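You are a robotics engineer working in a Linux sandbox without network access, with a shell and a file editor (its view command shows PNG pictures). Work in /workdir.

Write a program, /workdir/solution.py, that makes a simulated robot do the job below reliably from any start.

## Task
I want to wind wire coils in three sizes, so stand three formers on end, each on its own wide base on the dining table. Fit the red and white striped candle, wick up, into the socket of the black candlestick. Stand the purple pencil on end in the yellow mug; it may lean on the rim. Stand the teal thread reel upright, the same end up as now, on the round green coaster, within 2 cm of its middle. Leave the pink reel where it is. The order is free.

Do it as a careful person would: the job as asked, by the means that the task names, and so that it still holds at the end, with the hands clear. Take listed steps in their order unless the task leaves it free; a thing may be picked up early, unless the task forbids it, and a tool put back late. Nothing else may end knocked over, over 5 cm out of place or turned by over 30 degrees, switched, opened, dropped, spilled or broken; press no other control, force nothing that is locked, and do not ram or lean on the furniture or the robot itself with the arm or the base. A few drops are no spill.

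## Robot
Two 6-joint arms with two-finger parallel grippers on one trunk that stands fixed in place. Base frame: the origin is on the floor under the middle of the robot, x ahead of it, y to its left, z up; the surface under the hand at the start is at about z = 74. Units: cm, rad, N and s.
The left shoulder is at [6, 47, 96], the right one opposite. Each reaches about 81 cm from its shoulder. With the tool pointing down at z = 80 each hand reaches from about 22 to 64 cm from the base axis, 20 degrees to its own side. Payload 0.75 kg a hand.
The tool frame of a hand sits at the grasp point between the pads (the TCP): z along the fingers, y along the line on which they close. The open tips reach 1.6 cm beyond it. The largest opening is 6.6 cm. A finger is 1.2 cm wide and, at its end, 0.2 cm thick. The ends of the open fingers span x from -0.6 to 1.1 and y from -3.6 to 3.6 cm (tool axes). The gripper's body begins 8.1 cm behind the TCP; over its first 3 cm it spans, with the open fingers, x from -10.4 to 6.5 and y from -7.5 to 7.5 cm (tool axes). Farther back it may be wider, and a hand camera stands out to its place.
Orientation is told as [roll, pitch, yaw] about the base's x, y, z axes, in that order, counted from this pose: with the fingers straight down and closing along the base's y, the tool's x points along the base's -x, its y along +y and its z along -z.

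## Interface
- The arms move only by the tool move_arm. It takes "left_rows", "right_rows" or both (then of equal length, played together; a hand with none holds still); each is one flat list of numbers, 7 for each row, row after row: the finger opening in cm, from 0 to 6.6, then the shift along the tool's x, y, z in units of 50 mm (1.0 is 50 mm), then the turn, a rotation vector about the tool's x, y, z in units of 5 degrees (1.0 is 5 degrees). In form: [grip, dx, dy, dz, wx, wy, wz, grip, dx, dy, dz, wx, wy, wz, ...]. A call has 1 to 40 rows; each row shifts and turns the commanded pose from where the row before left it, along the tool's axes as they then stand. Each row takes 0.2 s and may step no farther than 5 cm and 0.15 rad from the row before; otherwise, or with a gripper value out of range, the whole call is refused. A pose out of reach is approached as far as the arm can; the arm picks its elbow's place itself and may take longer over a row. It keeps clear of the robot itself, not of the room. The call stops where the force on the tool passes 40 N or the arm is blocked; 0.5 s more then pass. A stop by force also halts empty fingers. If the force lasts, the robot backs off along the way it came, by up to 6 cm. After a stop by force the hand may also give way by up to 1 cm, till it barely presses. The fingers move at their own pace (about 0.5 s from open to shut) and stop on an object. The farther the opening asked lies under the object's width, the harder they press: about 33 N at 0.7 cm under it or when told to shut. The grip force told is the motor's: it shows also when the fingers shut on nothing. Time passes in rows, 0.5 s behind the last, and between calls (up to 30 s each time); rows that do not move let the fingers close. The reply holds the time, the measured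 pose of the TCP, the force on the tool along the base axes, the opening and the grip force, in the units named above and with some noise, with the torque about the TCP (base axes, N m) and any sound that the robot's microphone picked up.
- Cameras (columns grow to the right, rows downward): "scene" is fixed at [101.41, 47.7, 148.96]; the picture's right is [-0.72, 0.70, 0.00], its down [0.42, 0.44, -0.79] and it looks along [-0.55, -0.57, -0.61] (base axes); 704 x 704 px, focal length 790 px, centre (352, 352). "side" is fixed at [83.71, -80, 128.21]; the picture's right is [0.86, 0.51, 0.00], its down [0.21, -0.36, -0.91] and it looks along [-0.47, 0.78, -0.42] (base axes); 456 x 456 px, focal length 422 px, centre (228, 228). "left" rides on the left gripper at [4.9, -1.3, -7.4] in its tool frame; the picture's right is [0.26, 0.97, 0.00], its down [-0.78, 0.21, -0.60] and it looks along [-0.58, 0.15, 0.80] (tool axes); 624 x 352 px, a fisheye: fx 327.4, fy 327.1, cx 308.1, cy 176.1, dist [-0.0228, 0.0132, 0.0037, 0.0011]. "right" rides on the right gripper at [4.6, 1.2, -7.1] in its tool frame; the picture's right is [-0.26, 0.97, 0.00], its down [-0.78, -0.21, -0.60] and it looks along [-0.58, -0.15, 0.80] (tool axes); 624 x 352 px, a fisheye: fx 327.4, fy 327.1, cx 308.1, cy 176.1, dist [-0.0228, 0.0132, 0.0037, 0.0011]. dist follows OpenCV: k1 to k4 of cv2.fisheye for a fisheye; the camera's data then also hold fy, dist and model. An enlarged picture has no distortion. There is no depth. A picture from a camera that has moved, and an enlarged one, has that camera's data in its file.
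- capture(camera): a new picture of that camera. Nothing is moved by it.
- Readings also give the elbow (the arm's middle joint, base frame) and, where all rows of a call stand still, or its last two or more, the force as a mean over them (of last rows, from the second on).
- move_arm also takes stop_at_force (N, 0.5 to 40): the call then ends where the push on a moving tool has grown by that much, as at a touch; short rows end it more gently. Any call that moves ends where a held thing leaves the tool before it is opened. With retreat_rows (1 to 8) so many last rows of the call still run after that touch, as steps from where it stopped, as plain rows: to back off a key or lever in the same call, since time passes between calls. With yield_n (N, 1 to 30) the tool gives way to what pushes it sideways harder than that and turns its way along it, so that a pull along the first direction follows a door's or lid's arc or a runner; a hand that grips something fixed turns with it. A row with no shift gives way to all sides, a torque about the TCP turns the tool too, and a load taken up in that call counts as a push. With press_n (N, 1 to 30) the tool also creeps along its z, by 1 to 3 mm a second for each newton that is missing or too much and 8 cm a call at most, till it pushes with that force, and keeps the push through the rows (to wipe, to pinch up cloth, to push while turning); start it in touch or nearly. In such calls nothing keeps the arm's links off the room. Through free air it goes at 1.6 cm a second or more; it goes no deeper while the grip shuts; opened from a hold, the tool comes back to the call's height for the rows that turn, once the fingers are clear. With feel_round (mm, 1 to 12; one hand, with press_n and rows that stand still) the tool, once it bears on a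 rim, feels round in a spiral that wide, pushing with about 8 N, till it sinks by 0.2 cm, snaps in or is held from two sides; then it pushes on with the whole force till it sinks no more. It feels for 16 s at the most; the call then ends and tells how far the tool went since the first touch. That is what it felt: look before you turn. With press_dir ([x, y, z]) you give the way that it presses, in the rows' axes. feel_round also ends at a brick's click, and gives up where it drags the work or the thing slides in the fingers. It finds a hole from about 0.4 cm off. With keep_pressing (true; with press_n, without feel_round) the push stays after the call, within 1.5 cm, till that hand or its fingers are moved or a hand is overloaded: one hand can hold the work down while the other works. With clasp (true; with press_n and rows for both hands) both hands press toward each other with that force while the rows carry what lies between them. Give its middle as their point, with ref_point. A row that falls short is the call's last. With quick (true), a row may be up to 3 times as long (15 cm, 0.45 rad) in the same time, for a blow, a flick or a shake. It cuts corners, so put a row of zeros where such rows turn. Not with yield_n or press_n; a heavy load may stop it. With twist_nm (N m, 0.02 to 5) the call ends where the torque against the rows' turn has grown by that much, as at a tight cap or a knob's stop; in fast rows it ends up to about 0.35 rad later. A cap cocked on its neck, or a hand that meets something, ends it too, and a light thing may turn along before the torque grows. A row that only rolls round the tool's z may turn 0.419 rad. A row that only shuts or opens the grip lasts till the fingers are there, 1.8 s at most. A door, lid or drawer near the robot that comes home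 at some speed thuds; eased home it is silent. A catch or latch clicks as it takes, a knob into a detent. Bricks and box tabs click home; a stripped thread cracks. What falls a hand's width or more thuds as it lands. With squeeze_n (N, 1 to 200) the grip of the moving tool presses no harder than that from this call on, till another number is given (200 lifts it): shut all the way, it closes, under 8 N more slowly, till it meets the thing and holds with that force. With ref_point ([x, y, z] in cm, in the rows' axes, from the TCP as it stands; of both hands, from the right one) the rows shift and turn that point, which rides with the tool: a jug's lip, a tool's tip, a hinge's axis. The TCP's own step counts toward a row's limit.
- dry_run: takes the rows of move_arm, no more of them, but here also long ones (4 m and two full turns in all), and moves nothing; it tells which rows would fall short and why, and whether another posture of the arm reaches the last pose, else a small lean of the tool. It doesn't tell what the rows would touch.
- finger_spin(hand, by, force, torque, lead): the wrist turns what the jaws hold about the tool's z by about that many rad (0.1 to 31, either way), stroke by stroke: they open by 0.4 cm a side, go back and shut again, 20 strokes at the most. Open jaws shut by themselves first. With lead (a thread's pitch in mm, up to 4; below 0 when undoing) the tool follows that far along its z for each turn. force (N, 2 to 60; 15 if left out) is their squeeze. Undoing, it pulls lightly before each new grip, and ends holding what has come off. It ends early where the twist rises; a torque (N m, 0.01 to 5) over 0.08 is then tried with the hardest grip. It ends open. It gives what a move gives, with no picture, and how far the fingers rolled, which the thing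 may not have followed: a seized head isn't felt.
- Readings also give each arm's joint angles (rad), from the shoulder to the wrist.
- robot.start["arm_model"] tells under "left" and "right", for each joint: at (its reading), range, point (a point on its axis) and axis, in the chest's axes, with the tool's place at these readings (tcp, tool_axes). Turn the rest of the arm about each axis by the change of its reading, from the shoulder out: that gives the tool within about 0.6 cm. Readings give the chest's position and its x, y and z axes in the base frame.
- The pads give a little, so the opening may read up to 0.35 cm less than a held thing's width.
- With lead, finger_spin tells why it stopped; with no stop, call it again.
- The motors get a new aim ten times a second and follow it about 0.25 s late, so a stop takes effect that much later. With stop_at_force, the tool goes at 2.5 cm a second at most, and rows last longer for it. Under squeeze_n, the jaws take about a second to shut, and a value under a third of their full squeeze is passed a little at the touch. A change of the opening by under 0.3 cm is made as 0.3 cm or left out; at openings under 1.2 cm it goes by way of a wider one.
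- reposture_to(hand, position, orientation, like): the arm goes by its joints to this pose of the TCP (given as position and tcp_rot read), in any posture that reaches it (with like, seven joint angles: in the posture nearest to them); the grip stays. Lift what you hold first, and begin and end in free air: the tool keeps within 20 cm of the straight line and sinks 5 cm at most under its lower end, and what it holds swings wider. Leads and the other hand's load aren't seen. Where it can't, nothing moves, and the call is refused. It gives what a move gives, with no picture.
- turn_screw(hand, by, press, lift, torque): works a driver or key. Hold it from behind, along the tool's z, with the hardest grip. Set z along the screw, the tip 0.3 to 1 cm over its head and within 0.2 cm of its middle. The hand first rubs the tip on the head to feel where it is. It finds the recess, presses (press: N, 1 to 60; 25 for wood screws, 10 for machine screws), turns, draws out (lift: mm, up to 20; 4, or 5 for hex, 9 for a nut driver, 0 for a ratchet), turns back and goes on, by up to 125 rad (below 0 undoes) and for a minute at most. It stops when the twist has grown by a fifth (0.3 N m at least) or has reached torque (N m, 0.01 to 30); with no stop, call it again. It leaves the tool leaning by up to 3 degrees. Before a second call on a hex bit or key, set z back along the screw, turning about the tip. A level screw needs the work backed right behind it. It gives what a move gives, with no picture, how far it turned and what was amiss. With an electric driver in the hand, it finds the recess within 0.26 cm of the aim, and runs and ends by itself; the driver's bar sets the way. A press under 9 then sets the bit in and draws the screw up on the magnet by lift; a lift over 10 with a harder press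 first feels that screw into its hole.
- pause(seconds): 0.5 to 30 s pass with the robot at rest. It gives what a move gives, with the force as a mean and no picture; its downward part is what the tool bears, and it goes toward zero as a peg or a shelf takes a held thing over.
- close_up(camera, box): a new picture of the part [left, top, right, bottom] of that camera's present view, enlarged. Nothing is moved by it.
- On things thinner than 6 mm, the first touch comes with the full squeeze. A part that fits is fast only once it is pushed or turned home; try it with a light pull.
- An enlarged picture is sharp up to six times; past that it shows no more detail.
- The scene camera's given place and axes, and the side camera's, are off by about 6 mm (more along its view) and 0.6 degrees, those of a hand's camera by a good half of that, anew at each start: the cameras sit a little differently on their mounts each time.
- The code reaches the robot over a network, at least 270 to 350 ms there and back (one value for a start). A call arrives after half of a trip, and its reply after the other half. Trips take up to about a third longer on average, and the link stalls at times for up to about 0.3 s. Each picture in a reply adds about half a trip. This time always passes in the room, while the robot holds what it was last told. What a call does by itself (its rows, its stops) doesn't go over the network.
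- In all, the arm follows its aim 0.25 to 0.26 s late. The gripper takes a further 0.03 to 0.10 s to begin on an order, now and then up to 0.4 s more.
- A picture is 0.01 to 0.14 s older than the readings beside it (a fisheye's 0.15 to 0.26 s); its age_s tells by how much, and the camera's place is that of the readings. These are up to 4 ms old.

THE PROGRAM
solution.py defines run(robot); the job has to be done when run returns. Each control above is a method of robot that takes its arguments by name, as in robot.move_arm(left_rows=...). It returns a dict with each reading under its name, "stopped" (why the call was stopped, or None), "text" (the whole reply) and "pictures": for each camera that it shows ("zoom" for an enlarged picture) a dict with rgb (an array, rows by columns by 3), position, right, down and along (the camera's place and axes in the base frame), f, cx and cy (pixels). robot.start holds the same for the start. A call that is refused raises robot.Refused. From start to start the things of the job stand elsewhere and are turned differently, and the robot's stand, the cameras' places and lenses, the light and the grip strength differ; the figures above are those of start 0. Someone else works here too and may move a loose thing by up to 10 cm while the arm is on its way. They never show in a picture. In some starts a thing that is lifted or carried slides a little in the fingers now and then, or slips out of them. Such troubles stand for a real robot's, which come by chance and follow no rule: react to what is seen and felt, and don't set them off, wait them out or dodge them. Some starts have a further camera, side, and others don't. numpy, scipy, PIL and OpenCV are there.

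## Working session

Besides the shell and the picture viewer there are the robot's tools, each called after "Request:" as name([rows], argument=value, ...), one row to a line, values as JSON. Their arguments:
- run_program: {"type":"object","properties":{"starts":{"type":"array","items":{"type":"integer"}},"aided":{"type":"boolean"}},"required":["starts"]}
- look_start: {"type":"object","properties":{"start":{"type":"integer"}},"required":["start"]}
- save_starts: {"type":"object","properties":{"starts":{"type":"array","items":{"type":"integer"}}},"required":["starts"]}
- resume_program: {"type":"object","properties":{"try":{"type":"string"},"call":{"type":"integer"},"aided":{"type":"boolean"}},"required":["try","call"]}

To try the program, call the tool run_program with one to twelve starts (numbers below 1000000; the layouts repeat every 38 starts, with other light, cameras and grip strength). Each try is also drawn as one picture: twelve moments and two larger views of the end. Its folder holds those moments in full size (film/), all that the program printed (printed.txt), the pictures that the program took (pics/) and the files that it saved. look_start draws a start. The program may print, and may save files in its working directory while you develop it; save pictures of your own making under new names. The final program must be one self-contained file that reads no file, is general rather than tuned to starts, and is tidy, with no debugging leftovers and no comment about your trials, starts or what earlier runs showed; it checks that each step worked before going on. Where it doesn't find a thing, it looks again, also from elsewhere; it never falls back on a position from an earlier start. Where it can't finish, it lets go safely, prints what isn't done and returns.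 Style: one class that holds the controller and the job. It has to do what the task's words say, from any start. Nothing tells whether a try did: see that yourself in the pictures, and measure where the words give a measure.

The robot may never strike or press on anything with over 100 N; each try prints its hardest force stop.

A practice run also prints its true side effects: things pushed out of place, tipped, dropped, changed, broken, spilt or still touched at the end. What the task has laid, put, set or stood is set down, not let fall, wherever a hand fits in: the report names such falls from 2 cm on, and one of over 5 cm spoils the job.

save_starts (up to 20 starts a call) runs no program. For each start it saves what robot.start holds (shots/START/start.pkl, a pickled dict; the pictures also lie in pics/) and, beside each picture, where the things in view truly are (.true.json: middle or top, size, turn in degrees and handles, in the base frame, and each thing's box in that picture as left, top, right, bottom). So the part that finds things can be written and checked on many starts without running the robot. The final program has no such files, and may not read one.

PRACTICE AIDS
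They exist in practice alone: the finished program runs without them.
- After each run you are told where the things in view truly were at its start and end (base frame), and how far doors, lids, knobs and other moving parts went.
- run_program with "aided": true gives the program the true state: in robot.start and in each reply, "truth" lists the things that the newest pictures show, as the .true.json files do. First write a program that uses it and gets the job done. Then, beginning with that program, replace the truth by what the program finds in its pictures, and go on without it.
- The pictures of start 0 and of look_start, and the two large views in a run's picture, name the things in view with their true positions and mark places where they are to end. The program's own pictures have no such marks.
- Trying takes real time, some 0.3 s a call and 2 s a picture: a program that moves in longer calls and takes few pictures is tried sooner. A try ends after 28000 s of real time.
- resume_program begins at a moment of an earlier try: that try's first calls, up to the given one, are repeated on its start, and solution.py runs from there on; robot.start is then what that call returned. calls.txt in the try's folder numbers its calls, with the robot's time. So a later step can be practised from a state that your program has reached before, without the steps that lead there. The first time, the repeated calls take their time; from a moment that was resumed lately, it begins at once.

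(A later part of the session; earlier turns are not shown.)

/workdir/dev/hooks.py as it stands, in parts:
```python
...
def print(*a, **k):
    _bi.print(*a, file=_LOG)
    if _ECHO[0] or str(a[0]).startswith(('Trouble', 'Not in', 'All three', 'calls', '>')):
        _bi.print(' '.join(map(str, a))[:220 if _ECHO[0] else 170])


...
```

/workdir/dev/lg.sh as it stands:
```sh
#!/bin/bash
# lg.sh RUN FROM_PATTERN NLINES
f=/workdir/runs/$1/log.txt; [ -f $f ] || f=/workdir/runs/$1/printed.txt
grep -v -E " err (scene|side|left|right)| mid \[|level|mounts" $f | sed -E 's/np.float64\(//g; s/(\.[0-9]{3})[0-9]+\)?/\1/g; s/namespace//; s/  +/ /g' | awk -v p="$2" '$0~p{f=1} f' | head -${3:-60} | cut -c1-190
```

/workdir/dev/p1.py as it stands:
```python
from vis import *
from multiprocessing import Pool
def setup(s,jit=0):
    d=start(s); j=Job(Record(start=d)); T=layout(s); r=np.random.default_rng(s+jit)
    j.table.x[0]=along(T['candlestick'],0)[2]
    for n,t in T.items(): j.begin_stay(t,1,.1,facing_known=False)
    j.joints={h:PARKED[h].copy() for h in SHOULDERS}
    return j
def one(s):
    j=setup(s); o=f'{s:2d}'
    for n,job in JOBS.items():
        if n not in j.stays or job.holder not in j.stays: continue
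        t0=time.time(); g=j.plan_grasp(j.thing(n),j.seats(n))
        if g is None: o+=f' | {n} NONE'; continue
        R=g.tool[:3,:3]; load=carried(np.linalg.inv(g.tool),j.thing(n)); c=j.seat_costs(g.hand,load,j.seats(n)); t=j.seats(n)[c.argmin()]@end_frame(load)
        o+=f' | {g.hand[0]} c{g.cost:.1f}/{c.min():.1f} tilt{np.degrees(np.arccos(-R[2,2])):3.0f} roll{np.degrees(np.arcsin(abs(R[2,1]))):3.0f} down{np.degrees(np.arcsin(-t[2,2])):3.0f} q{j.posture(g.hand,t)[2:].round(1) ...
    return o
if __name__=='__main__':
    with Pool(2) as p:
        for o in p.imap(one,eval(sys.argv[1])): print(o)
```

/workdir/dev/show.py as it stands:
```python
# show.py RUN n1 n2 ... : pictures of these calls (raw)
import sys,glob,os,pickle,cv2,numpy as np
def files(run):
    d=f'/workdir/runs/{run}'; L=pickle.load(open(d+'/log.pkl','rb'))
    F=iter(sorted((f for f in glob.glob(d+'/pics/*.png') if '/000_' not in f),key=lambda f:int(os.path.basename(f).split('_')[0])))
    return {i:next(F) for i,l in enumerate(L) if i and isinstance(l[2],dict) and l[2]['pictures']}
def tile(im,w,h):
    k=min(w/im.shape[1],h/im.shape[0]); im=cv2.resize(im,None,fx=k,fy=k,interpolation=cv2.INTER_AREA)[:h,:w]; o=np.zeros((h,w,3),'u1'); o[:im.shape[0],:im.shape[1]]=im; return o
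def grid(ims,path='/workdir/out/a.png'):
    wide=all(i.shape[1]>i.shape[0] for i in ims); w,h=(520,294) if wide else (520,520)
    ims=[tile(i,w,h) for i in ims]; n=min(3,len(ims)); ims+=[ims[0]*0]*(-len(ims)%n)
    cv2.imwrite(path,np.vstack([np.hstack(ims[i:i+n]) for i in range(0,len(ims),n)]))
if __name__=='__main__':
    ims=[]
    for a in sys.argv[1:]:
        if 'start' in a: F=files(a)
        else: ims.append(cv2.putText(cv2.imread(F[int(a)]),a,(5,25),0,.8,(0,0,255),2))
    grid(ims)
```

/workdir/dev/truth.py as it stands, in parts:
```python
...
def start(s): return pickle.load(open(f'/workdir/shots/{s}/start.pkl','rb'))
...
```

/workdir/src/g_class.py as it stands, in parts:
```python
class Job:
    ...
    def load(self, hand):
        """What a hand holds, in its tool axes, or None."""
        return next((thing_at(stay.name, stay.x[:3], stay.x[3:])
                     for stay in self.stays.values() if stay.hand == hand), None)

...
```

```bash
cd /workdir/dev; export OMP_NUM_THREADS=1; sed -i 's/d=start(s); j=Job/d=start(s); ("scene" in sys.argv) and d["pictures"].pop("side",0); j=Job/' p1.py; python p1.py "range(38)" scene | sed -E 's/q\[[^]]*\]//g' | cut -c1-170; python replay.py 012_start20 30 cur | tail -2; python - <<'EOF'
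import pickle
print([s for s in range(40) if 'side' not in pickle.load(open(f'/workdir/shots/{s}/start.pkl','rb'))['pictures']])
EOF
```

```text
 0 | r c0.4/0.0 tilt 34 roll  0 down 56  0.2s | r c1.1/0.4 tilt  0 roll  0 down 13  0.1s | l c0.3/0.2 tilt 11 roll  0 down-11  0.1s
 1 | r c0.7/0.2 tilt 34 roll  0 down 56  0.2s | r c1.1/0.4 tilt  0 roll  0 down 13  0.1s | l c0.3/0.2 tilt 11 roll  0 down-11  0.1s
 2 | l c1.7/1.0 tilt 46 roll  0 down 44  0.3s | r c0.9/0.4 tilt  0 roll  0 down 13  0.1s | l c0.4/0.3 tilt 11 roll  0 down-11  0.1s
 3 | r c0.7/0.2 tilt 34 roll  0 down 56  0.2s | r c1.0/0.1 tilt 11 roll  0 down 24  0.1s | l c0.3/0.2 tilt 11 roll  0 down-11  0.1s
 4 | l c0.4/0.0 tilt 34 roll  0 down 56  0.2s | r c1.0/0.4 tilt  0 roll  0 down 13  0.1s | l c0.3/0.1 tilt 11 roll  0 down-11  0.1s
 5 | l c0.6/0.2 tilt 34 roll  0 down 56  0.3s | r c1.1/0.1 tilt 11 roll  0 down 24  0.1s | l c0.3/0.2 tilt 11 roll  0 down-11  0.1s
 6 | r c0.4/0.1 tilt 34 roll  0 down 56  0.2s | r c2.1/0.3 tilt 11 roll 11 down 13  0.1s | l c0.3/0.2 tilt 11 roll  0 down-11  0.1s
 7 | l c0.8/0.6 tilt 23 roll  0 down 67  0.5s | r c0.9/0.4 tilt  0 roll  0 down 13  0.1s | l c0.3/0.2 tilt 11 roll  0 down-11  0.1s
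 8 | r c0.8/0.2 tilt 34 roll  0 down 56  0.1s | r c0.9/0.4 tilt  0 roll  0 down 13  0.1s | l c0.3/0.2 tilt 11 roll  0 down-11  0.1s
 9 | l c1.0/0.3 tilt 46 roll  0 down 44  0.3s | r c1.1/0.5 tilt  0 roll  0 down 13  0.1s | l c0.3/0.1 tilt 11 roll  0 down-11  0.1s
10 | r c0.8/0.4 tilt 34 roll  0 down 56  0.2s | r c1.0/0.4 tilt  0 roll  0 down 13  0.2s | l c0.3/0.2 tilt 11 roll  0 down-11  0.1s
11 | r c0.0/0.0 tilt  0 roll  0 down 90  0.1s | r c2.1/0.2 tilt 23 roll  0 down 36  0.1s | r c0.2/0.2 tilt 11 roll  0 down-11  0.0s
12 | r c3.4/2.7 tilt 46 roll  0 down 44  0.4s | r c1.0/0.4 tilt  0 roll  0 down 13  0.1s | l c0.3/0.2 tilt 11 roll  0 down-11  0.1s
13 | l c0.8/0.1 tilt 46 roll  0 down 44  0.3s | r c1.3/0.5 tilt 11 roll  0 down 24  0.1s | l c0.3/0.2 tilt 11 roll  0 down-11  0.1s
14 | r c0.5/0.0 tilt 34 roll  0 down 56  0.2s | r c1.4/0.3 tilt 11 roll  0 down 24  0.1s | l c0.3/0.2 tilt 11 roll  0 down-11  0.1s
15 | l c1.6/1.2 tilt 34 roll  0 down 56  0.3s | r c1.0/0.4 tilt  0 roll  0 down 13  0.1s | l c0.3/0.2 tilt 11 roll  0 down-11  0.1s
16 | r c1.5/0.0 tilt 23 roll  0 down 67  0.2s | r c0.9/0.4 tilt  0 roll  0 down 13  0.1s | l c0.3/0.2 tilt 11 roll  0 down-11  0.1s
17 | l c0.4/0.0 tilt 34 roll  0 down 56  0.2s | r c1.1/0.3 tilt 11 roll  0 down 24  0.1s | l c0.3/0.2 tilt 11 roll  0 down-11  0.1s
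18 | r c0.6/0.1 tilt 23 roll  0 down 67  0.1s | r c1.6/0.3 tilt  6 roll  6 down 13  0.1s | r c0.3/0.1 tilt  6 roll  6 down -0  0.1s
19 | l c0.4/0.1 tilt 23 roll  0 down 67  0.3s | r c1.0/0.4 tilt  0 roll  0 down 13  0.1s | l c0.3/0.2 tilt 11 roll  0 down-11  0.1s
20 | r c0.6/0.1 tilt 34 roll  0 down 56  0.1s | l c0.3/0.2 tilt 11 roll  0 down-11  0.1s
21 | l c0.6/0.2 tilt 34 roll  0 down 56  0.3s | r c1.4/0.8 tilt  0 roll  0 down 13  0.1s | l c0.3/0.2 tilt 11 roll  0 down-11  0.1s
22 | r c0.4/0.1 tilt 23 roll  0 down 67  0.2s | r c1.0/0.4 tilt  0 roll  0 down 13  0.1s | l c0.6/0.2 tilt 23 roll  0 down-23  0.0s
23 | r c1.1/0.6 tilt 34 roll  0 down 56  0.2s | r c0.9/0.4 tilt  0 roll  0 down 13  0.1s | l c0.3/0.2 tilt 11 roll  0 down-11  0.1s
24 | l c0.9/0.5 tilt 34 roll  0 down 56  0.3s | r c1.1/0.5 tilt  0 roll  0 down 13  0.1s | l c0.3/0.1 tilt 11 roll  0 down-11  0.1s
25 | r c1.1/0.4 tilt 46 roll  0 down 44  0.2s | r c1.1/0.5 tilt  0 roll  0 down 13  0.2s | r c0.3/0.1 tilt  6 roll  6 down -0  0.1s
26 | r c1.3/0.9 tilt 34 roll  0 down 56  0.3s | r c1.4/0.5 tilt 11 roll  0 down -1  0.1s | l c0.3/0.2 tilt 11 roll  0 down-11  0.1s
27 | r c0.4/0.1 tilt 23 roll  0 down 67  0.3s | r c0.9/0.4 tilt  0 roll  0 down 13  0.1s | l c0.3/0.2 tilt 11 roll  0 down-11  0.1s
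28 | l c0.4/0.0 tilt 34 roll  0 down 56  0.2s | r c1.0/0.4 tilt  0 roll  0 down 13  0.1s | l c0.3/0.2 tilt 11 roll  0 down-11  0.1s
29 | l c0.8/0.2 tilt 46 roll  0 down 44  0.2s | r c1.0/0.4 tilt  0 roll  0 down 13  0.1s | l c0.3/0.1 tilt 11 roll  0 down-11  0.1s
30 | l c0.5/0.0 tilt 34 roll  0 down 56  0.1s | r c1.5/0.1 tilt 13 roll  6 down 24  0.1s | l c0.3/0.1 tilt 11 roll  0 down-11  0.1s
31 | r c0.5/0.0 tilt 34 roll  0 down 56  0.2s | r c1.1/0.3 tilt 11 roll  0 down 24  0.1s | l c0.4/0.2 tilt 23 roll  0 down-23  0.0s
32 | r c0.5/0.0 tilt 34 roll  0 down 56  0.2s | r c1.1/0.4 tilt  0 roll  0 down 13  0.1s | l c0.3/0.2 tilt 11 roll  0 down-11  0.1s
33 | r c0.9/0.5 tilt 34 roll  0 down 56  0.3s | r c0.9/0.4 tilt  0 roll  0 down 13  0.1s | l c0.3/0.2 tilt 11 roll  0 down-11  0.1s
34 | l c0.4/0.0 tilt 34 roll  0 down 56  0.3s | r c1.1/0.1 tilt 11 roll  0 down 24  0.1s | l c0.3/0.2 tilt 11 roll  0 down-11  0.1s
35 | l c0.7/0.4 tilt 23 roll  0 down 67  0.3s | r c1.0/0.4 tilt  0 roll  0 down 13  0.1s | l c0.2/0.1 tilt 11 roll  0 down-11  0.1s
36 | r c0.9/0.3 tilt 46 roll  0 down 44  0.3s | r c1.0/0.4 tilt  0 roll  0 down 13  0.1s | l c0.3/0.2 tilt 11 roll  0 down-11  0.1s
37 | l c0.4/0.0 tilt 34 roll  0 down 56  0.2s | r c1.0/0.4 tilt  0 roll  0 down 13  0.1s | l c0.3/0.2 tilt 11 roll  0 down-11  0.1s
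[ 30   116s]   reach right [ 23.19 -13.14  80.16] err [-1.27  0.01  0.5 ] deg [-0.04  0.01 -0.08] F [1.3, 0.1, 5.4] w 5.0
calls 31 robot time 115.9 real 11 cpu 11 MB 232
[]
```

Request:
run_program(starts=[24,26,27,51,13,33,34,35,36,37,12,2], aided=true)

```text
start 24: the program ran to its end; ended at 425 s after 181 calls; force stops 0; side effects: none; picture: runs/014_start24/film.png
truly, at the start (base frame, cm): striped candle middle [37.2, 22.9, 74.7], turned 4.0 degrees; left candlestick socket top [48.4, 21.2, 92.8], turned 4.0 degrees; coloured pencil middle [40.0, -9.1, 74.0], turned -65.0 degrees; mug top [53.3, -18.3, 74.0], turned 94.0 degrees; thread reel middle [29.4, 2.4, 75.9], turned -91.0 degrees; coaster middle [56.5, 3.7, 73.9], turned -132.0 degrees; thread reel middle [25.5, 19.5, 75.9], turned 4.0 degrees; candlestick middle [48.4, 21.2, 84.7], turned 4.0 degrees; mug middle [53.1, -16.7, 78.3], turned 94.0 degrees
truly, at the end (base frame, cm): striped candle middle [48.5, 20.9, 110.9], turned -2.0 degrees; left candlestick socket top [48.4, 21.2, 92.9], turned 4.0 degrees; coloured pencil middle [53.6, -16.4, 80.9], turned 105.0 degrees; mug top [53.3, -18.3, 74.0], turned 94.0 degrees; thread reel middle [56.5, 3.7, 76.5], turned -15.0 degrees; coaster middle [56.5, 3.7, 74.0], turned -132.0 degrees; thread reel middle [25.5, 19.5, 75.9], turned 4.0 degrees; candlestick middle [48.4, 21.2, 84.7], turned 4.0 degrees
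Trouble: the pencil is not as it was.
Trouble: the candle has slipped out of the fingers.
Trouble: the candle has slipped out of the fingers.
All three stand in place.
calls 181 robot time 425.1 real 837 cpu 53 MB 189

start 26: the program ran to its end; ended at 305 s after 129 calls; force stops 0; side effects: none; picture: runs/014_start26/film.png
truly, at the start (base frame, cm): striped candle middle [40.3, 18.0, 74.6], turned -1.0 degrees; left candlestick socket top [51.4, 15.3, 92.8], turned -1.0 degrees; coloured pencil middle [25.9, -24.2, 73.9], turned -171.0 degrees; mug top [56.7, -27.2, 74.0], turned -90.0 degrees; thread reel middle [33.0, 5.2, 75.8], turned -107.0 degrees; coaster middle [56.5, -7.2, 73.9], turned -88.0 degrees; thread reel middle [28.4, 15.7, 75.8], turned -1.0 degrees; mug middle [56.7, -28.8, 78.2], turned -90.0 degrees; candlestick middle [51.4, 15.3, 84.7], turned -1.0 degrees
truly, at the end (base frame, cm): striped candle middle [51.4, 15.4, 110.8], turned -20.0 degrees; left candlestick socket top [51.4, 15.3, 92.8], turned -1.0 degrees; coloured pencil middle [58.2, -28.2, 80.8], turned 125.0 degrees; mug top [56.7, -27.2, 74.0], turned -90.0 degrees; thread reel middle [56.5, -7.0, 76.4], turned -137.0 degrees; coaster middle [56.5, -7.2, 73.9], turned -88.0 degrees; thread reel middle [28.4, 15.7, 75.8], turned -1.0 degrees
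All three stand in place.
calls 129 robot time 304.6 real 633 cpu 32 MB 182

start 27: the program ran to its end; ended at 349 s after 139 calls; force stops 0; side effects: none; picture: runs/014_start27/film.png
truly, at the start (base frame, cm): striped candle middle [44.0, 10.4, 74.9], turned -5.0 degrees; left candlestick socket top [54.9, 6.9, 93.0], turned -5.0 degrees; coloured pencil middle [43.6, -32.2, 74.2], turned 0.0 degrees; mug top [62.9, -25.7, 74.2], turned 42.0 degrees; thread reel middle [27.3, 3.2, 76.1], turned -25.0 degrees; coaster middle [49.5, -20.0, 74.1], turned 138.0 degrees; thread reel middle [32.0, 9.0, 76.1], turned -5.0 degrees; candlestick middle [54.9, 6.9, 84.9], turned -5.0 degrees
truly, at the end (base frame, cm): striped candle middle [54.9, 6.9, 111.0], turned 0.0 degrees; left candlestick socket top [54.9, 6.9, 93.0], turned -5.0 degrees; coloured pencil middle [64.4, -25.3, 80.9], turned -149.0 degrees; mug top [62.9, -25.7, 74.2], turned 42.0 degrees; thread reel middle [49.5, -20.0, 76.7], turned 155.0 degrees; coaster middle [49.5, -20.0, 74.1], turned 138.0 degrees; thread reel middle [32.0, 9.0, 76.1], turned -5.0 degrees
All three stand in place.
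calls 139 robot time 349.2 real 705 cpu 36 MB 189

start 51: the program ran to its end; ended at 347 s after 150 calls; force stops 0; side effects: none; picture: runs/014_start51/film.png
truly, at the start (base frame, cm): striped candle middle [41.1, 18.2, 75.5], turned -6.0 degrees; left candlestick socket top [51.9, 14.5, 93.7], turned -6.0 degrees; coloured pencil middle [22.6, -21.7, 74.8], turned -153.0 degrees; mug top [62.0, -10.7, 74.9], turned -82.0 degrees; thread reel middle [31.1, -1.2, 76.7], turned -19.0 degrees; coaster middle [55.4, 2.4, 74.8], turned 177.0 degrees; thread reel middle [29.0, 16.9, 76.7], turned -6.0 degrees; candlestick middle [51.9, 14.5, 85.6], turned -6.0 degrees
truly, at the end (base frame, cm): striped candle middle [51.9, 14.5, 111.7], turned -9.0 degrees; left candlestick socket top [51.9, 14.5, 93.7], turned -6.0 degrees; coloured pencil middle [63.7, -10.4, 81.6], turned 175.0 degrees; mug top [62.0, -10.7, 74.9], turned -82.0 degrees; thread reel middle [55.5, 2.3, 77.3], turned 81.0 degrees; coaster middle [55.4, 2.4, 74.8], turned 177.0 degrees; thread reel middle [29.0, 16.9, 76.7], turned -6.0 degrees
Trouble: the candle has slipped out of the fingers.
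All three stand in place.
calls 150 robot time 346.5 real 701 cpu 36 MB 182

start 13: the program ran to its end; ended at 319 s after 139 calls; force stops 0; side effects: none; picture: runs/014_start13/film.png
truly, at the start (base frame, cm): striped candle middle [41.1, 18.2, 75.5], turned -6.0 degrees; left candlestick socket top [51.9, 14.5, 93.7], turned -6.0 degrees; coloured pencil middle [22.6, -21.7, 74.8], turned -153.0 degrees; mug top [62.0, -10.7, 74.9], turned -82.0 degrees; thread reel middle [31.1, -1.2, 76.7], turned -19.0 degrees; coaster middle [55.4, 2.4, 74.8], turned 177.0 degrees; thread reel middle [29.0, 16.9, 76.7], turned -6.0 degrees; candlestick middle [51.9, 14.5, 85.6], turned -6.0 degrees
truly, at the end (base frame, cm): striped candle middle [51.9, 14.5, 111.7], turned -2.0 degrees; left candlestick socket top [51.9, 14.5, 93.7], turned -6.0 degrees; coloured pencil middle [63.0, -9.5, 81.5], turned -127.0 degrees; mug top [62.1, -10.7, 74.9], turned -82.0 degrees; thread reel middle [55.5, 2.5, 77.3], turned -133.0 degrees; coaster middle [55.4, 2.4, 74.8], turned 177.0 degrees; thread reel middle [29.0, 16.9, 76.7], turned -6.0 degrees
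Trouble: the pencil is not as it was.
All three stand in place.
calls 139 robot time 318.6 real 649 cpu 36 MB 190

start 33: the program ran to its end; ended at 308 s after 128 calls; force stops 0; side effects: none; picture: runs/014_start33/film.png
truly, at the start (base frame, cm): striped candle middle [41.4, 13.8, 74.7], turned -5.0 degrees; left candlestick socket top [52.3, 10.4, 92.8], turned -5.0 degrees; coloured pencil middle [36.0, -12.5, 74.0], turned -3.0 degrees; mug top [47.9, -29.2, 74.0], turned 76.0 degrees; thread reel middle [33.6, 0.0, 75.9], turned 66.0 degrees; coaster middle [59.9, -7.7, 73.9], turned 62.0 degrees; thread reel middle [29.3, 12.3, 75.9], turned -5.0 degrees; mug middle [48.3, -27.7, 78.2], turned 76.0 degrees; candlestick middle [52.3, 10.4, 84.7], turned -5.0 degrees
truly, at the end (base frame, cm): striped candle middle [52.3, 10.2, 110.8], turned -10.0 degrees; left candlestick socket top [52.3, 10.4, 92.8], turned -5.0 degrees; coloured pencil middle [47.3, -27.7, 80.7], turned -79.0 degrees; mug top [47.9, -29.2, 74.0], turned 76.0 degrees; thread reel middle [60.0, -7.5, 76.5], turned -74.0 degrees; coaster middle [59.9, -7.7, 73.9], turned 62.0 degrees; thread reel middle [29.3, 12.3, 75.9], turned -5.0 degrees; mug middle [48.3, -27.7, 78.2], turned 76.0 degrees
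All three stand in place.
calls 128 robot time 307.7 real 628 cpu 32 MB 181

start 34: the program ran to its end; ended at 383 s after 165 calls; force stops 0; side effects: none; picture: runs/014_start34/film.png
truly, at the start (base frame, cm): striped candle middle [40.7, 12.5, 74.6], turned -1.0 degrees; left candlestick socket top [51.8, 9.8, 92.8], turned -1.0 degrees; coloured pencil middle [23.3, -26.0, 74.0], turned 167.0 degrees; mug top [56.3, -16.4, 74.0], turned -173.0 degrees; thread reel middle [30.1, -1.3, 75.8], turned 19.0 degrees; coaster middle [48.2, -4.1, 73.9], turned 177.0 degrees; thread reel middle [28.8, 10.2, 75.8], turned -1.0 degrees; candlestick middle [51.8, 9.8, 84.7], turned -1.0 degrees
truly, at the end (base frame, cm): striped candle middle [51.8, 9.8, 110.8], turned 52.0 degrees; left candlestick socket top [51.8, 9.8, 92.8], turned -1.0 degrees; coloured pencil middle [56.3, -14.8, 80.8], turned -83.0 degrees; mug top [56.3, -16.4, 74.0], turned -173.0 degrees; thread reel middle [48.4, -4.2, 76.4], turned 99.0 degrees; coaster middle [48.2, -4.1, 73.9], turned 177.0 degrees; thread reel middle [28.8, 10.2, 75.8], turned -1.0 degrees
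Trouble: the candle has slipped out of the fingers.
Trouble: the candle has slipped out of the fingers.
All three stand in place.
calls 165 robot time 383.1 real 774 cpu 44 MB 181

start 35: the program ran to its end; ended at 321 s after 131 calls; force stops 0; side effects: none; picture: runs/014_start35/film.png
truly, at the start (base frame, cm): striped candle middle [43.1, 43.7, 75.0], turned 0.0 degrees; left candlestick socket top [54.2, 41.3, 93.1], turned 0.0 degrees; coloured pencil middle [38.8, -0.7, 74.3], turned 58.0 degrees; mug top [53.6, 1.9, 74.3], turned -170.0 degrees; thread reel middle [36.6, 15.6, 76.2], turned 10.0 degrees; coaster middle [65.0, 27.9, 74.2], turned 176.0 degrees; thread reel middle [31.2, 41.2, 76.2], turned 0.0 degrees; candlestick middle [54.2, 41.3, 85.0], turned 0.0 degrees
truly, at the end (base frame, cm): striped candle middle [54.3, 41.3, 111.1], turned 30.0 degrees; left candlestick socket top [54.2, 41.3, 93.1], turned 0.0 degrees; coloured pencil middle [53.2, 3.6, 81.0], turned -92.0 degrees; mug top [53.6, 1.9, 74.3], turned -170.0 degrees; thread reel middle [65.2, 28.0, 76.8], turned 126.0 degrees; coaster middle [65.0, 27.9, 74.2], turned 176.0 degrees; thread reel middle [31.2, 41.2, 76.2], turned 0.0 degrees
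All three stand in place.
calls 131 robot time 320.8 real 660 cpu 30 MB 181

start 36: the program ran to its end; ended at 355 s after 145 calls; force stops 0; side effects: none; picture: runs/014_start36/film.png
truly, at the start (base frame, cm): striped candle middle [45.3, 6.7, 74.0], turned -4.0 degrees; left candlestick socket top [56.2, 3.4, 92.2], turned -4.0 degrees; coloured pencil middle [35.8, -27.6, 73.4], turned 114.0 degrees; mug top [56.5, -28.5, 73.4], turned -74.0 degrees; thread reel middle [27.2, -3.6, 75.2], turned 170.0 degrees; coaster middle [57.5, -15.3, 73.3], turned 58.0 degrees; thread reel middle [33.3, 5.1, 75.2], turned -4.0 degrees; candlestick middle [56.2, 3.4, 84.1], turned -4.0 degrees
truly, at the end (base frame, cm): striped candle middle [56.3, 3.4, 110.2], turned 12.0 degrees; left candlestick socket top [56.2, 3.4, 92.2], turned -4.0 degrees; coloured pencil middle [57.3, -27.0, 80.1], turned 53.0 degrees; mug top [56.5, -28.5, 73.4], turned -74.0 degrees; thread reel middle [57.7, -15.4, 75.8], turned -10.0 degrees; coaster middle [57.5, -15.3, 73.3], turned 58.0 degrees
Trouble: the pencil is not as it was.
All three stand in place.
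calls 145 robot time 355.2 real 719 cpu 39 MB 190

start 37: the program ran to its end; ended at 329 s after 131 calls; force stops 0; side effects: none; picture: runs/014_start37/film.png
truly, at the start (base frame, cm): striped candle middle [39.9, 21.2, 74.8], turned 1.0 degrees; left candlestick socket top [51.1, 18.8, 92.9], turned 1.0 degrees; coloured pencil middle [41.4, -17.9, 74.1], turned -101.0 degrees; mug top [61.6, -12.3, 74.1], turned 143.0 degrees; thread reel middle [30.5, -3.0, 76.0], turned -113.0 degrees; coaster middle [57.4, 2.6, 74.0], turned 177.0 degrees; thread reel middle [28.1, 18.6, 76.0], turned 1.0 degrees; candlestick middle [51.1, 18.8, 84.8], turned 1.0 degrees
truly, at the end (base frame, cm): striped candle middle [51.0, 18.8, 110.9], turned 9.0 degrees; left candlestick socket top [51.1, 18.8, 92.9], turned 1.0 degrees; coloured pencil middle [63.4, -11.7, 81.0], turned -5.0 degrees; mug top [61.6, -12.3, 74.1], turned 143.0 degrees; thread reel middle [57.5, 2.4, 76.6], turned -38.0 degrees; coaster middle [57.4, 2.6, 74.0], turned 177.0 degrees; thread reel middle [28.1, 18.6, 76.0], turned 1.0 degrees
All three stand in place.
calls 131 robot time 329.2 real 668 cpu 30 MB 181

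start 12: the program ran to its end; ended at 1264 s after 472 calls; force stops 0; side effects: none; picture: runs/014_start12/film.png
truly, at the start (base frame, cm): striped candle middle [43.4, 15.1, 74.3], turned 6.0 degrees; left candlestick socket top [54.7, 13.7, 92.4], turned 6.0 degrees; coloured pencil middle [37.0, -13.7, 73.6], turned 170.0 degrees; mug top [57.6, -21.8, 73.6], turned -133.0 degrees; thread reel middle [30.6, 2.7, 75.5], turned 140.0 degrees; coaster middle [59.1, -9.3, 73.5], turned -81.0 degrees; thread reel middle [31.8, 11.4, 75.5], turned 6.0 degrees; candlestick middle [54.7, 13.7, 84.3], turned 6.0 degrees
truly, at the end (base frame, cm): striped candle middle [54.6, 13.8, 110.4], turned -10.0 degrees; left candlestick socket top [54.7, 13.7, 92.4], turned 6.0 degrees; coloured pencil middle [58.5, -23.0, 80.3], turned 131.0 degrees; mug top [57.6, -21.7, 73.6], turned -133.0 degrees; thread reel middle [59.0, -9.2, 76.1], turned -2.0 degrees; coaster middle [59.1, -9.3, 73.5], turned -81.0 degrees; thread reel middle [31.8, 11.4, 75.5], turned 6.0 degrees
Trouble: the pencil is not as it was.
Trouble: the pencil or the mug has shifted.
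Trouble: the mug could not be seen.
Trouble: the mug could not be seen.
Trouble: the mug could not be seen.
Trouble: the mug could not be seen.
Trouble: the mug could not be seen.
All three stand in place.
calls 472 robot time 1264.0 real 2663 cpu 164 MB 240

start 2: the program ran to its end; ended at 334 s after 139 calls; force stops 0; side effects: none; picture: runs/014_start2/film.png
truly, at the start (base frame, cm): striped candle middle [48.0, 19.1, 75.1], turned 2.0 degrees; left candlestick socket top [59.3, 17.1, 93.2], turned 2.0 degrees; coloured pencil middle [39.7, -17.4, 74.4], turned -157.0 degrees; mug top [57.6, -20.0, 74.4], turned 29.0 degrees; thread reel middle [31.6, 3.7, 76.3], turned -125.0 degrees; coaster middle [60.2, 4.7, 74.3], turned 65.0 degrees; thread reel middle [36.3, 16.1, 76.3], turned 2.0 degrees
truly, at the end (base frame, cm): striped candle middle [59.2, 17.1, 111.2], turned 1.0 degrees; left candlestick socket top [59.3, 17.1, 93.2], turned 2.0 degrees; coloured pencil middle [59.4, -20.3, 81.1], turned -36.0 degrees; mug top [57.6, -20.0, 74.4], turned 29.0 degrees; thread reel middle [60.1, 4.5, 76.9], turned 14.0 degrees; coaster middle [60.2, 4.7, 74.3], turned 65.0 degrees; thread reel middle [36.3, 16.1, 76.3], turned 2.0 degrees
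All three stand in place.
calls 139 robot time 333.9 real 685 cpu 34 MB 182
```

```bash
cd /workdir/dev; export OMP_NUM_THREADS=1; python sm.py 014; ./lg.sh 014_start12 "LOWER pencil" 70
```

```text
014_start2 weaves 1 watches [3, 4, 3] searches 1 looks 60 moved {'left': 0, 'mug': 0, 'coas': 0} sounds []
014_start12 weaves 1 watches [3, 16, 3] searches 99 looks 240 moved {'left': 0, 'mug': 0.1, 'coas': 0} sounds []
014_start13 weaves 1 watches [3, 3, 3] searches 2 looks 61 moved {'left': 0, 'mug': 0.1, 'coas': 0} sounds []
014_start24 weaves 1 watches [3, 3, 3] searches 2 looks 79 moved {'left': 0.1, 'mug': 0, 'coas': 0.1} sounds []
014_start26 weaves 1 watches [3, 3, 3] searches 3 looks 56 moved {'left': 0, 'mug': 0, 'coas': 0} sounds []
014_start27 weaves 1 watches [3, 3, 3] searches 3 looks 60 moved {'left': 0, 'mug': 0, 'coas': 0} sounds []
014_start33 weaves 1 watches [3, 3, 3] searches 0 looks 55 moved {'left': 0, 'mug': 0, 'coas': 0} sounds []
014_start34 weaves 1 watches [3, 3, 3] searches 0 looks 71 moved {'left': 0, 'mug': 0, 'coas': 0} sounds []
014_start35 weaves 1 watches [3, 3, 3] searches 0 looks 55 moved {'left': 0, 'mug': 0, 'coas': 0} sounds []
014_start36 weaves 1 watches [3, 3, 3] searches 2 looks 63 moved {'left': 0, 'mug': 0, 'coas': 0} sounds []
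014_start37 weaves 1 watches [3, 3, 3] searches 0 looks 55 moved {'left': 0, 'mug': 0, 'coas': 0} sounds []
014_start51 weaves 1 watches [3, 3, 3] searches 0 looks 63 moved {'left': 0, 'mug': 0, 'coas': 0} sounds []
[ 91 252s] LOWER pencil
[ 93 252s] saw scene pel:0.87/1.0/m0.2 mug:0.80/1.0/m1.8
[ 93 252s] saw right 
[ 93 252s] watched: end-floor [-0.27 -0.22 14.12] axis [-0.006, 0.17, 0.985] load [-5.204, -0.031, 1.736, 0.997, -0.002, -0.054]
[ 94 255s] reach right [ 57.92 -21.56 97.92] err [-0.12 0.24 -0.06] deg [0.11 0.05 0.25] F [-14.3, -2.6, 2.0] w 0.59
 offset (aside=0.287, height=11.783, askew=0.001)
[ 95 257s] reach right [ 57.92 -21.56 96.62] err [-0.12 0.16 -0. ] deg [0.29 0.02 0.37] F [3.1, 0.4, 5.1] w 0.59
 offset (aside=0.253, height=10.541, askew=0.005)
[ 97 257s] saw scene pel:0.87/1.0/m0.1 mug:0.77/1.0/m1.5
[ 97 257s] saw right 
[ 97 257s] watched: end-floor [-0.1 -0.74 10.55] axis [-0.001, 0.214, 0.977] load [-5.195, -0.015, 1.742, 0.999, -0.002, -0.053]
[ 98 260s] reach right [ 57.9 -21.56 95.72] err [ 0.09 -0.03 -0.15] deg [-0.02 0.04 0.12] F [4.0, 0.0, 4.3] w 0.59
 offset (aside=0.086, height=9.503, askew=0.000)
[ 99 263s] reach right [ 57.9 -21.56 93.66] err [-0.03 -0.04 0.16] deg [-0.07 0.02 0.09] F [2.3, -0.6, 5.2] w 0.59
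 offset (aside=0.062, height=7.753, askew=0.001)
[100 266s] reach right [ 57.9 -21.56 85.92] err [0.17 0.01 0.33] deg [ 0.16 -0.18 -0.34] F [-19.1, -2.5, 8.7] w 0.59
 offset (aside=0.202, height=0.179, askew=0.003)
[102 266s] saw scene mug:0.67/1.0/m1.6
[102 266s] saw right 
[104 266s] search pencil
[104 266s] saw scene pel:0.44/1.0/m0.6
[104 266s] saw right 
[106 266s] saw scene cak:0.87/1.0/m0.3 mug:0.59/1.0/m0.3 cor:0.97/1.0/m0.5 cae:0.89/0.9/m0.5 pel:0.65/1.0/m0.5 tel:0.72/1.0/m0.7 pil:0.86/1.0/m0.2
[106 266s] saw right cak:0.75/0.4/m1.5 cor:0.89/0.3/m1.3 cae:0.58/1.0/m1.7 tel:0.89/0.3/m1.5 pil:0.94/1.0/m2.3
[106 266s] watched: end-floor [-0.74 -2.34 2.6 ] axis [0.217, 0.596, 0.773] load [-3.921, 0.628, 2.761, 0.9, 0.213, 0.367]
Trouble: the pencil or the mug has shifted.
[107 276s] reach right [ 57.58 -21.43 100.24] err [-0.05 0.04 -0.17] deg [-0.4 0.1 -0.2] F [1.1, 1.8, -8.6] w 0.59
[107 276s] SURVEY
[109 276s] saw scene cak:0.89/1.0/m0.3 mug:0.75/1.0/m0.5 cor:0.97/1.0/m0.5 cae:0.89/0.9/m0.4 pel:0.95/1.0/m1.5 tel:0.72/1.0/m0.8 pil:0.85/1.0/m0.3
[109 276s] saw right cak:0.88/0.6/m0.9 cae:0.65/0.6/m0.6 pil:0.87/1.0/m1.0
[109 276s] STEP pencil
[109 276s] PLACE pencil
[109 276s] PUT_ASIDE pencil
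[110 284s] travel right [0.69 1.15 0.67 0.26 1.02 2.54] err mrad [-3. -1. -2. 2. 9. 4.] tcp [51.8 -2.8 83.08]
[111 287s] reach right [51.77 -2.65 78.47] err [0.35 0.26 0.76] deg [ 0.55 -0.55 -0.31] F [4.4, 4.4, 5.0] w 0.59
[112 289s] reach right [51.77 -2.65 77.47] err [0.07 0.02 0.04] deg [ 0.09 -0.27 0.05] F [-9.7, -8.8, 4.3] w 0.59
[112 289s] RELEASE
[113 291s] reach right [51.84 -2.64 77.5 ] err [ 0. -0.01 -0.01] deg [-0. -0. 0.] F [-8.7, -8.2, 4.1] w 0.59
[113 291s] stay pencil [51.15 -5.5 73.53] [0.54 0.84 0. ] 1 None
[114 292s] grip right 2.25 -> 2.3
[115 295s] reach right [51. -4.85 84.01] err [-0.23 0.01 -0.52] deg [-0.32 0.56 0.05] F [19.4, 17.5, -5.9] w 2.3
[115 295s] SURVEY
[117 295s] saw scene cak:0.87/1.0/m0.2 mug:0.76/1.0/m0.4 cor:0.97/1.0/m0.5 cae:0.89/0.9/m0.4 pel:0.80/1.0/m0.4 tel:0.64/1.0/m0.5 pil:0.88/1.0/m0.5
[117 295s] saw right cor:0.97/0.6/m0.9 cae:0.86/0.3/m1.0 pel:0.98/0.9/m2.2 tel:0.42/0.9/m3.4 pil:1.00/0.7/m0.7
[117 295s] STEP pencil
[117 295s] PICK pencil
[117 295s] travel left [-0.8 -0.25 1.6 0. 1.6 0. ] err mrad [ 4. -21. -2. 0. 4. 9.] tcp [ 23.3 28.88 113.29]
[118 306s] travel right [ 0.69 1.13 0.64 0.02 1.4 -0.5 ] err mrad [-2. 5. -6. -1. 4. -3.] tcp [ 49. -10.62 82.7 ]
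[120 306s] saw scene cak:0.87/1.0/m0.2 mug:0.76/1.0/m0.3 cor:0.97/1.0/m0.6 cae:0.89/0.9/m0.4 pel:0.95/1.0/m0.5 tel:0.61/1.0/m0.4 pil:0.88/1.0/m0.4
[120 306s] saw right cak:1.00/0.4/m1.5 cor:0.99/0.8/m1.8 pel:1.00/1.0/m1.2
[121 311s] reach right [ 48.9 -10.52 80.4 ] err [ 0.14 -0.07 -0.02] deg [-0.1 -0.02 0.33] F [4.0, 3.0, 5.0] w 2.25
[122 313s] reach right [ 48.9 -10.52 78.4 ] err [0.05 0.05 0.08] deg [ 0.22 -0.42 -0.11] F [4.7, 3.2, 4.9] w 2.25
[124 313s] saw scene cak:0.85/1.0/m0.2 mug:0.76/1.0/m0.4 cor:0.97/1.0/m0.5 cae:0.89/0.9/m0.4 pel:0.69/1.0/m0.2 tel:0.62/1.0/m0.4 pil:0.86/1.0/m0.3
[124 313s] saw right cor:1.00/0.4/m1.3 pel:1.00/1.0/m1.1
[125 317s] reach right [ 48.91 -10.53 77.2 ] err [-0.05 0.1 -0.03] deg [ 0.08 -0.17 0.09] F [-18.7, -16.8, 5.3] w 2.25
[126 319s] reach right [ 48.91 -10.53 76. ] err [-0.12 0.15 0.08] deg [0.2 0.33 0.2 ] F [-15.4, -12.0, 5.0] w 2.25
[128 319s] saw scene cak:0.86/1.0/m0.1 mug:0.76/1.0/m0.3 cor:0.97/1.0/m0.5 cae:0.89/0.9/m0.4 pel:0.56/1.0/m0.2 tel:0.64/1.0/m0.4 pil:0.86/1.0/m0.3
[128 319s] saw right cor:1.00/0.3/m1.1 pel:1.00/1.0/m2.1
[129 323s] reach right [ 48.91 -10.53 74.8 ] err [-0.08 -0.11 0.11] deg [-0.09 0.09 -0.04] F [4.0, 4.0, 6.4] w 2.24
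[130 324s] grip right 0 -> 0.59
[131 326s] reach right [ 48.91 -10.53 76. ] err [ 0.09 -0.01 0.01] deg [0. 0.09 0.33] F [10.0, 8.1, -8.8] w 0.59
[132 329s] reach right [ 48.91 -10.53 82.8 ] err [-0.15 -0.27 -0.26] deg [-0.42 0.42 -0.37] F [0.4, -0.4, -8.6] w 0.59
[132 329s] PLACE pencil
[132 329s] travel left [-0.8 -0.25 1.6 0. 1.6 0. ] err mrad [ 3. -21. -1. 0. 3. 8.] tcp [ 23.29 28.88 113.28]
[133 336s] travel right [ 0.77 0.95 0.94 -1.37 1.45 -1.27] err mrad [ 1. -2. 14. 4. -5. 4.] tcp [ 58.16 -22.04 100.15]
[133 336s] LOWER pencil
[135 336s] saw scene pel:0.88/1.0/m0.9 mug:0.79/1.0/m1.4
[135 336s] saw right pel:1.00/0.2/m1.7
[135 336s] watched: end-floor [-1.01 0.68 13.9 ] axis [-0.181, 0.14, -0.973] load [-4.171, -0.003, 1.417, -1.0, 0.006, -0.006]
[136 340s] reach right [ 58.26 -22.09 98.12] err [-0.09 0.01 -0.23] deg [0.07 0.17 0.23] F [2.1, 4.4, 4.9] w 0.59
```

```bash
cd /workdir/dev; export OMP_NUM_THREADS=1; ./lg.sh 014_start12 "^.136 " 75 | cut -c1-160; python show.py 014_start12 96 97 101 102 139 140
```

```text
[136 340s] reach right [ 58.26 -22.09 98.12] err [-0.09 0.01 -0.23] deg [0.07 0.17 0.23] F [2.1, 4.4, 4.9] w 0.59
 offset (aside=0.136, height=11.625, askew=0.003)
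[137 341s] reach right [ 58.26 -22.09 96.82] err [0.04 0.01 0.12] deg [0.42 0.06 0.09] F [-3.0, -1.0, 4.7] w 0.59
 offset (aside=0.102, height=10.674, askew=0.007)
[139 341s] saw scene pel:0.88/1.0/m0.6 mug:0.77/1.0/m1.3
[139 341s] saw right pel:1.00/0.2/m1.5
[139 341s] watched: end-floor [-0.72 0.78 10.73] axis [-0.167, 0.149, -0.975] load [-4.129, -0.038, 1.369, -1.0, 0.004, -0.006]
[140 345s] reach right [ 58.27 -22.13 95.87] err [ 0.03 0.07 -0.1 ] deg [ 0.13 -0.18 0.09] F [1.6, 2.9, 4.9] w 0.59
 offset (aside=0.116, height=9.551, askew=0.003)
[141 347s] reach right [ 58.27 -22.13 93.81] err [0.04 0.08 0. ] deg [ 0.03 -0.2 -0.12] F [1.7, 2.7, 4.8] w 0.59
 offset (aside=0.124, height=7.594, askew=0.003)
[142 350s] reach right [ 58.27 -22.13 86.07] err [0.01 0.07 0.16] deg [-0.29 0.13 0.07] F [-10.6, -9.8, 7.1] w 0.59
 offset (aside=0.021, height=0.011, askew=0.005)
[144 350s] saw scene pel:0.83/0.8/m0.6 mug:0.41/1.0/m0.9
[144 350s] saw right pel:0.98/0.2/m0.9
[146 350s] saw scene cak:0.84/1.0/m0.2 mug:0.42/1.0/m0.7 cor:0.98/1.0/m0.5 cae:0.89/0.9/m0.4 pel:0.82/0.8/m0.2 tel:0.70/1.0/m0.8 pil:0.87/1.0/m0.2
[146 350s] saw right pel:0.98/0.2/m0.5
[146 350s] search mug
[146 350s] stay mug [ 57.93 -21.8 82.36] [-0. -0. 1.] 1.5 None
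[146 350s] saw scene mug:0.42/1.0/m0.0 mug:0.41/1.0/m0.8
[146 350s] saw right 
[147 350s] saw scene mug:0.42/1.0/m1.0 pel:0.79/0.8/m0.2
[147 350s] search mug
[147 350s] stay mug [ 57.97 -21.83 82.36] [0. 0. 1.] 1.5 None
[147 350s] saw scene mug:0.42/1.0/m0.0 mug:0.43/1.0/m5.7
[148 363s] travel left [-0.91 0.93 0.47 0.27 0.83 2.27] err mrad [ -3. 19. -31. 2. 17. 5.] tcp [ 52.76 -5.77 107.82]
[149 363s] saw left mug:0.39/1.0/m5.0
[149 363s] search mug
[150 367s] travel left [-1.01 0.75 0.91 0.68 0.48 2.13] err mrad [ 1. 12. -21. -22. 12. 23.] tcp [ 47.79 -7.1 106.93]
[151 367s] saw left cor:0.75/0.3/m0.8
[151 367s] search mug
[152 376s] travel left [-0.8 -0.25 1.6 0. 1.6 0. ] err mrad [ 6. -23. -2. -4. 0. 4.] tcp [ 23.32 28.84 113.36]
[153 376s] saw scene cak:0.84/1.0/m0.2 mug:0.41/1.0/m0.6 cor:0.98/1.0/m0.5 cae:0.89/0.9/m0.3 pel:0.82/0.8/m0.5 tel:0.71/0.7/m1.4 pil:0.86/1.0/m0.2
[153 376s] search mug
[153 376s] stay mug [ 57.93 -21.79 82.36] [-0. -0. 1.] 1.5 None
[153 376s] saw scene mug:0.41/1.0/m0.0 mug:0.41/1.0/m0.5
[154 376s] saw scene mug:0.43/1.0/m4.7 pel:0.81/0.8/m0.7
[154 376s] search mug
[154 376s] stay mug [ 57.99 -21.81 82.36] [0.01 0. 1. ] 1.5 None
[154 376s] saw scene mug:0.43/1.0/m0.0 mug:0.44/1.0/m6.6
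[155 376s] saw scene cak:0.81/1.0/m0.6 mug:0.41/1.0/m5.4 cor:0.98/1.0/m0.9 cae:0.92/0.4/m0.4 pel:0.80/0.8/m0.5 tel:0.76/1.0/m1.1
[155 376s] search mug
[155 376s] stay mug [ 57.96 -21.82 82.36] [ 0.01 -0. 1. ] 1.5 None
[155 376s] saw scene mug:0.41/1.0/m0.0 mug:0.40/1.0/m1.8
[156 376s] saw scene 
[156 376s] search mug
[157 376s] saw scene cak:0.82/1.0/m0.5 cae:0.92/0.9/m0.9 pil:0.87/1.0/m0.7
[157 376s] search mug
[159 393s] travel left [-1.7 1.22 0.41 0.94 1.28 2.74] err mrad [ 1. 5. 1. -1. 5. 0.] tcp [ 13.41 -18.37 92.41]
[160 393s] saw left tel:0.38/1.0/m2.0 pil:0.84/1.0/m0.8
[160 393s] search mug
[162 412s] travel left [-0.75 0.29 1.74 -1.81 0.35 -0.86] err mrad [ 3. -7. -5. 10. -1. -16.] tcp [ 41.69 7.01 106.08]
[163 412s] saw left cak:0.97/0.6/m0.7 cor:0.96/0.9/m1.4 cae:0.93/0.4/m0.8 tel:0.68/1.0/m1.7
[163 412s] search mug
[164 418s] travel left [-1.11 -0.02 2.03 -0.13 0.74 -1.79] err mrad [ -0. -16. -4. 9. 3. -6.] tcp [19.83 15.34 96.71]
[165 418s] saw left cor:1.00/0.9/m1.1 cae:0.90/0.6/m0.7 tel:0.77/1.0/m0.7 pil:0.66/1.0/m1.2
[165 418s] search mug
[166 427s] travel left [ 0.31 0.68 1.34 -1.08 1.11 -2.62] err mrad [ 4. 13. -2. -10. 8. 4.] tcp [60.07 48.48 95.76]
[167 427s] saw left cak:0.85/1.0/m1.1 cor:1.00/0.9/m2.2 cae:0.70/1.0/m1.5 pel:0.33/0.5/m0.1 tel:0.74/1.0/m1.0 pil:0.91/1.0/m1.1
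[167 427s] search mug
[170 447s] travel left [-1.76 1.08 0.73 1.26 1.18 0.29] err mrad [ 3. 1. 9. 4. -5. -4.] tcp [ 12.78 -16.67 95.13]
[171 447s] saw left 
[171 447s] search mug
[172 447s] saw left 
[172 447s] search mug
[173 456s] travel left [-0.09 -0.58 2.13 0.46 1.36 1.69] err mrad [ 24. -22. -2. -12. -9. 21.] tcp [ 24.71 54.09 105.15]
[174 456s] saw left cak:0.61/0.5/m0.8 cae:0.71/0.6/m1.3
[174 456s] search mug
[175 461s] travel left [-0.19 0.16 2.19 2. 0.47 0.79] err mrad [ 0. 2. 2. 19. -10. -24.] tcp [48.18 47.57 94.9 ]
[176 461s] saw left 
[176 461s] search mug
Trouble: the mug could not be seen.
[177 466s] reach right [ 58.16 -22.04 100.15] err [-0.03 0.06 -0.05] deg [-0.28 0.02 -0.06] F [3.6, 2.6, -7.6] w 0.59
[177 466s] SURVEY
[180 466s] saw scene cak:0.89/1.0/m0.2 mug:0.74/1.0/m0.7 cor:0.97/1.0/m0.5 cae:0.89/0.9/m0.3 pel:0.87/1.0/m1.7 tel:0.64/1.0/m0.4 pil:0.86/1.0/m0.5Traceback (most recent call last):
  File "/workdir/dev/show.py", line 17, in <module>
    else: ims.append(cv2.putText(cv2.imread(F[int(a)]),a,(5,25),0,.8,(0,0,255),2))
                                            ~^^^^^^^^
KeyError: 140
```

View /workdir/out/a.png

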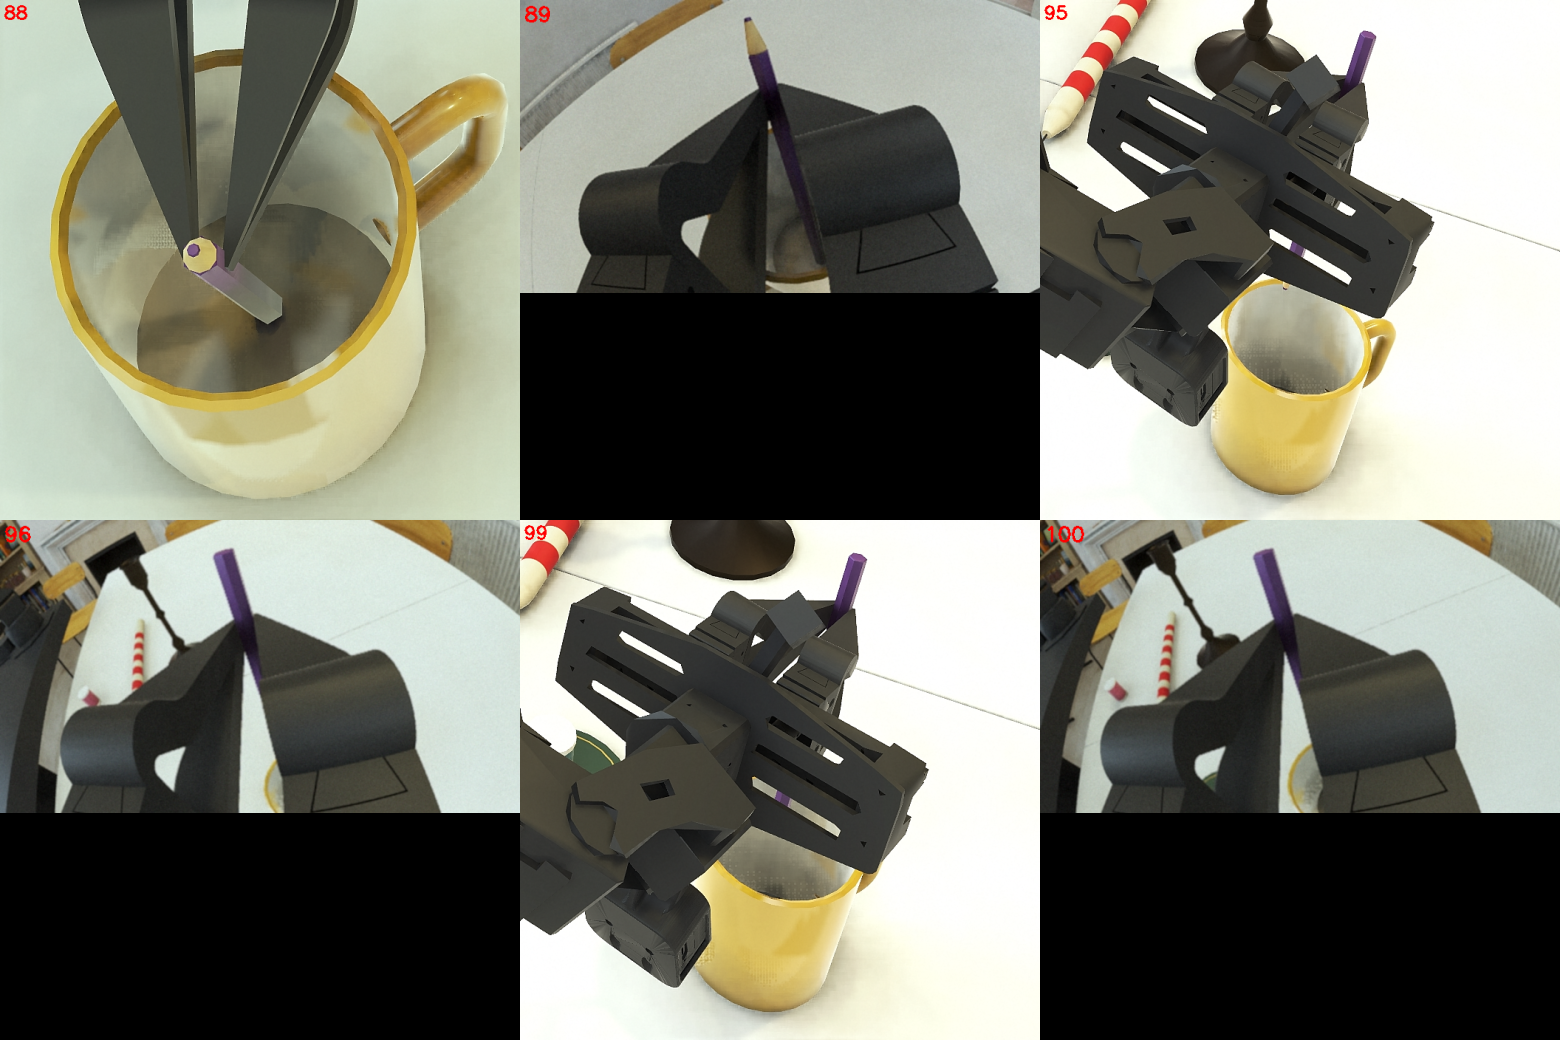

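```bash
cd /workdir/dev; python show.py 014_start12 96 101 143 97 102 149
```

```text
(no output)
```

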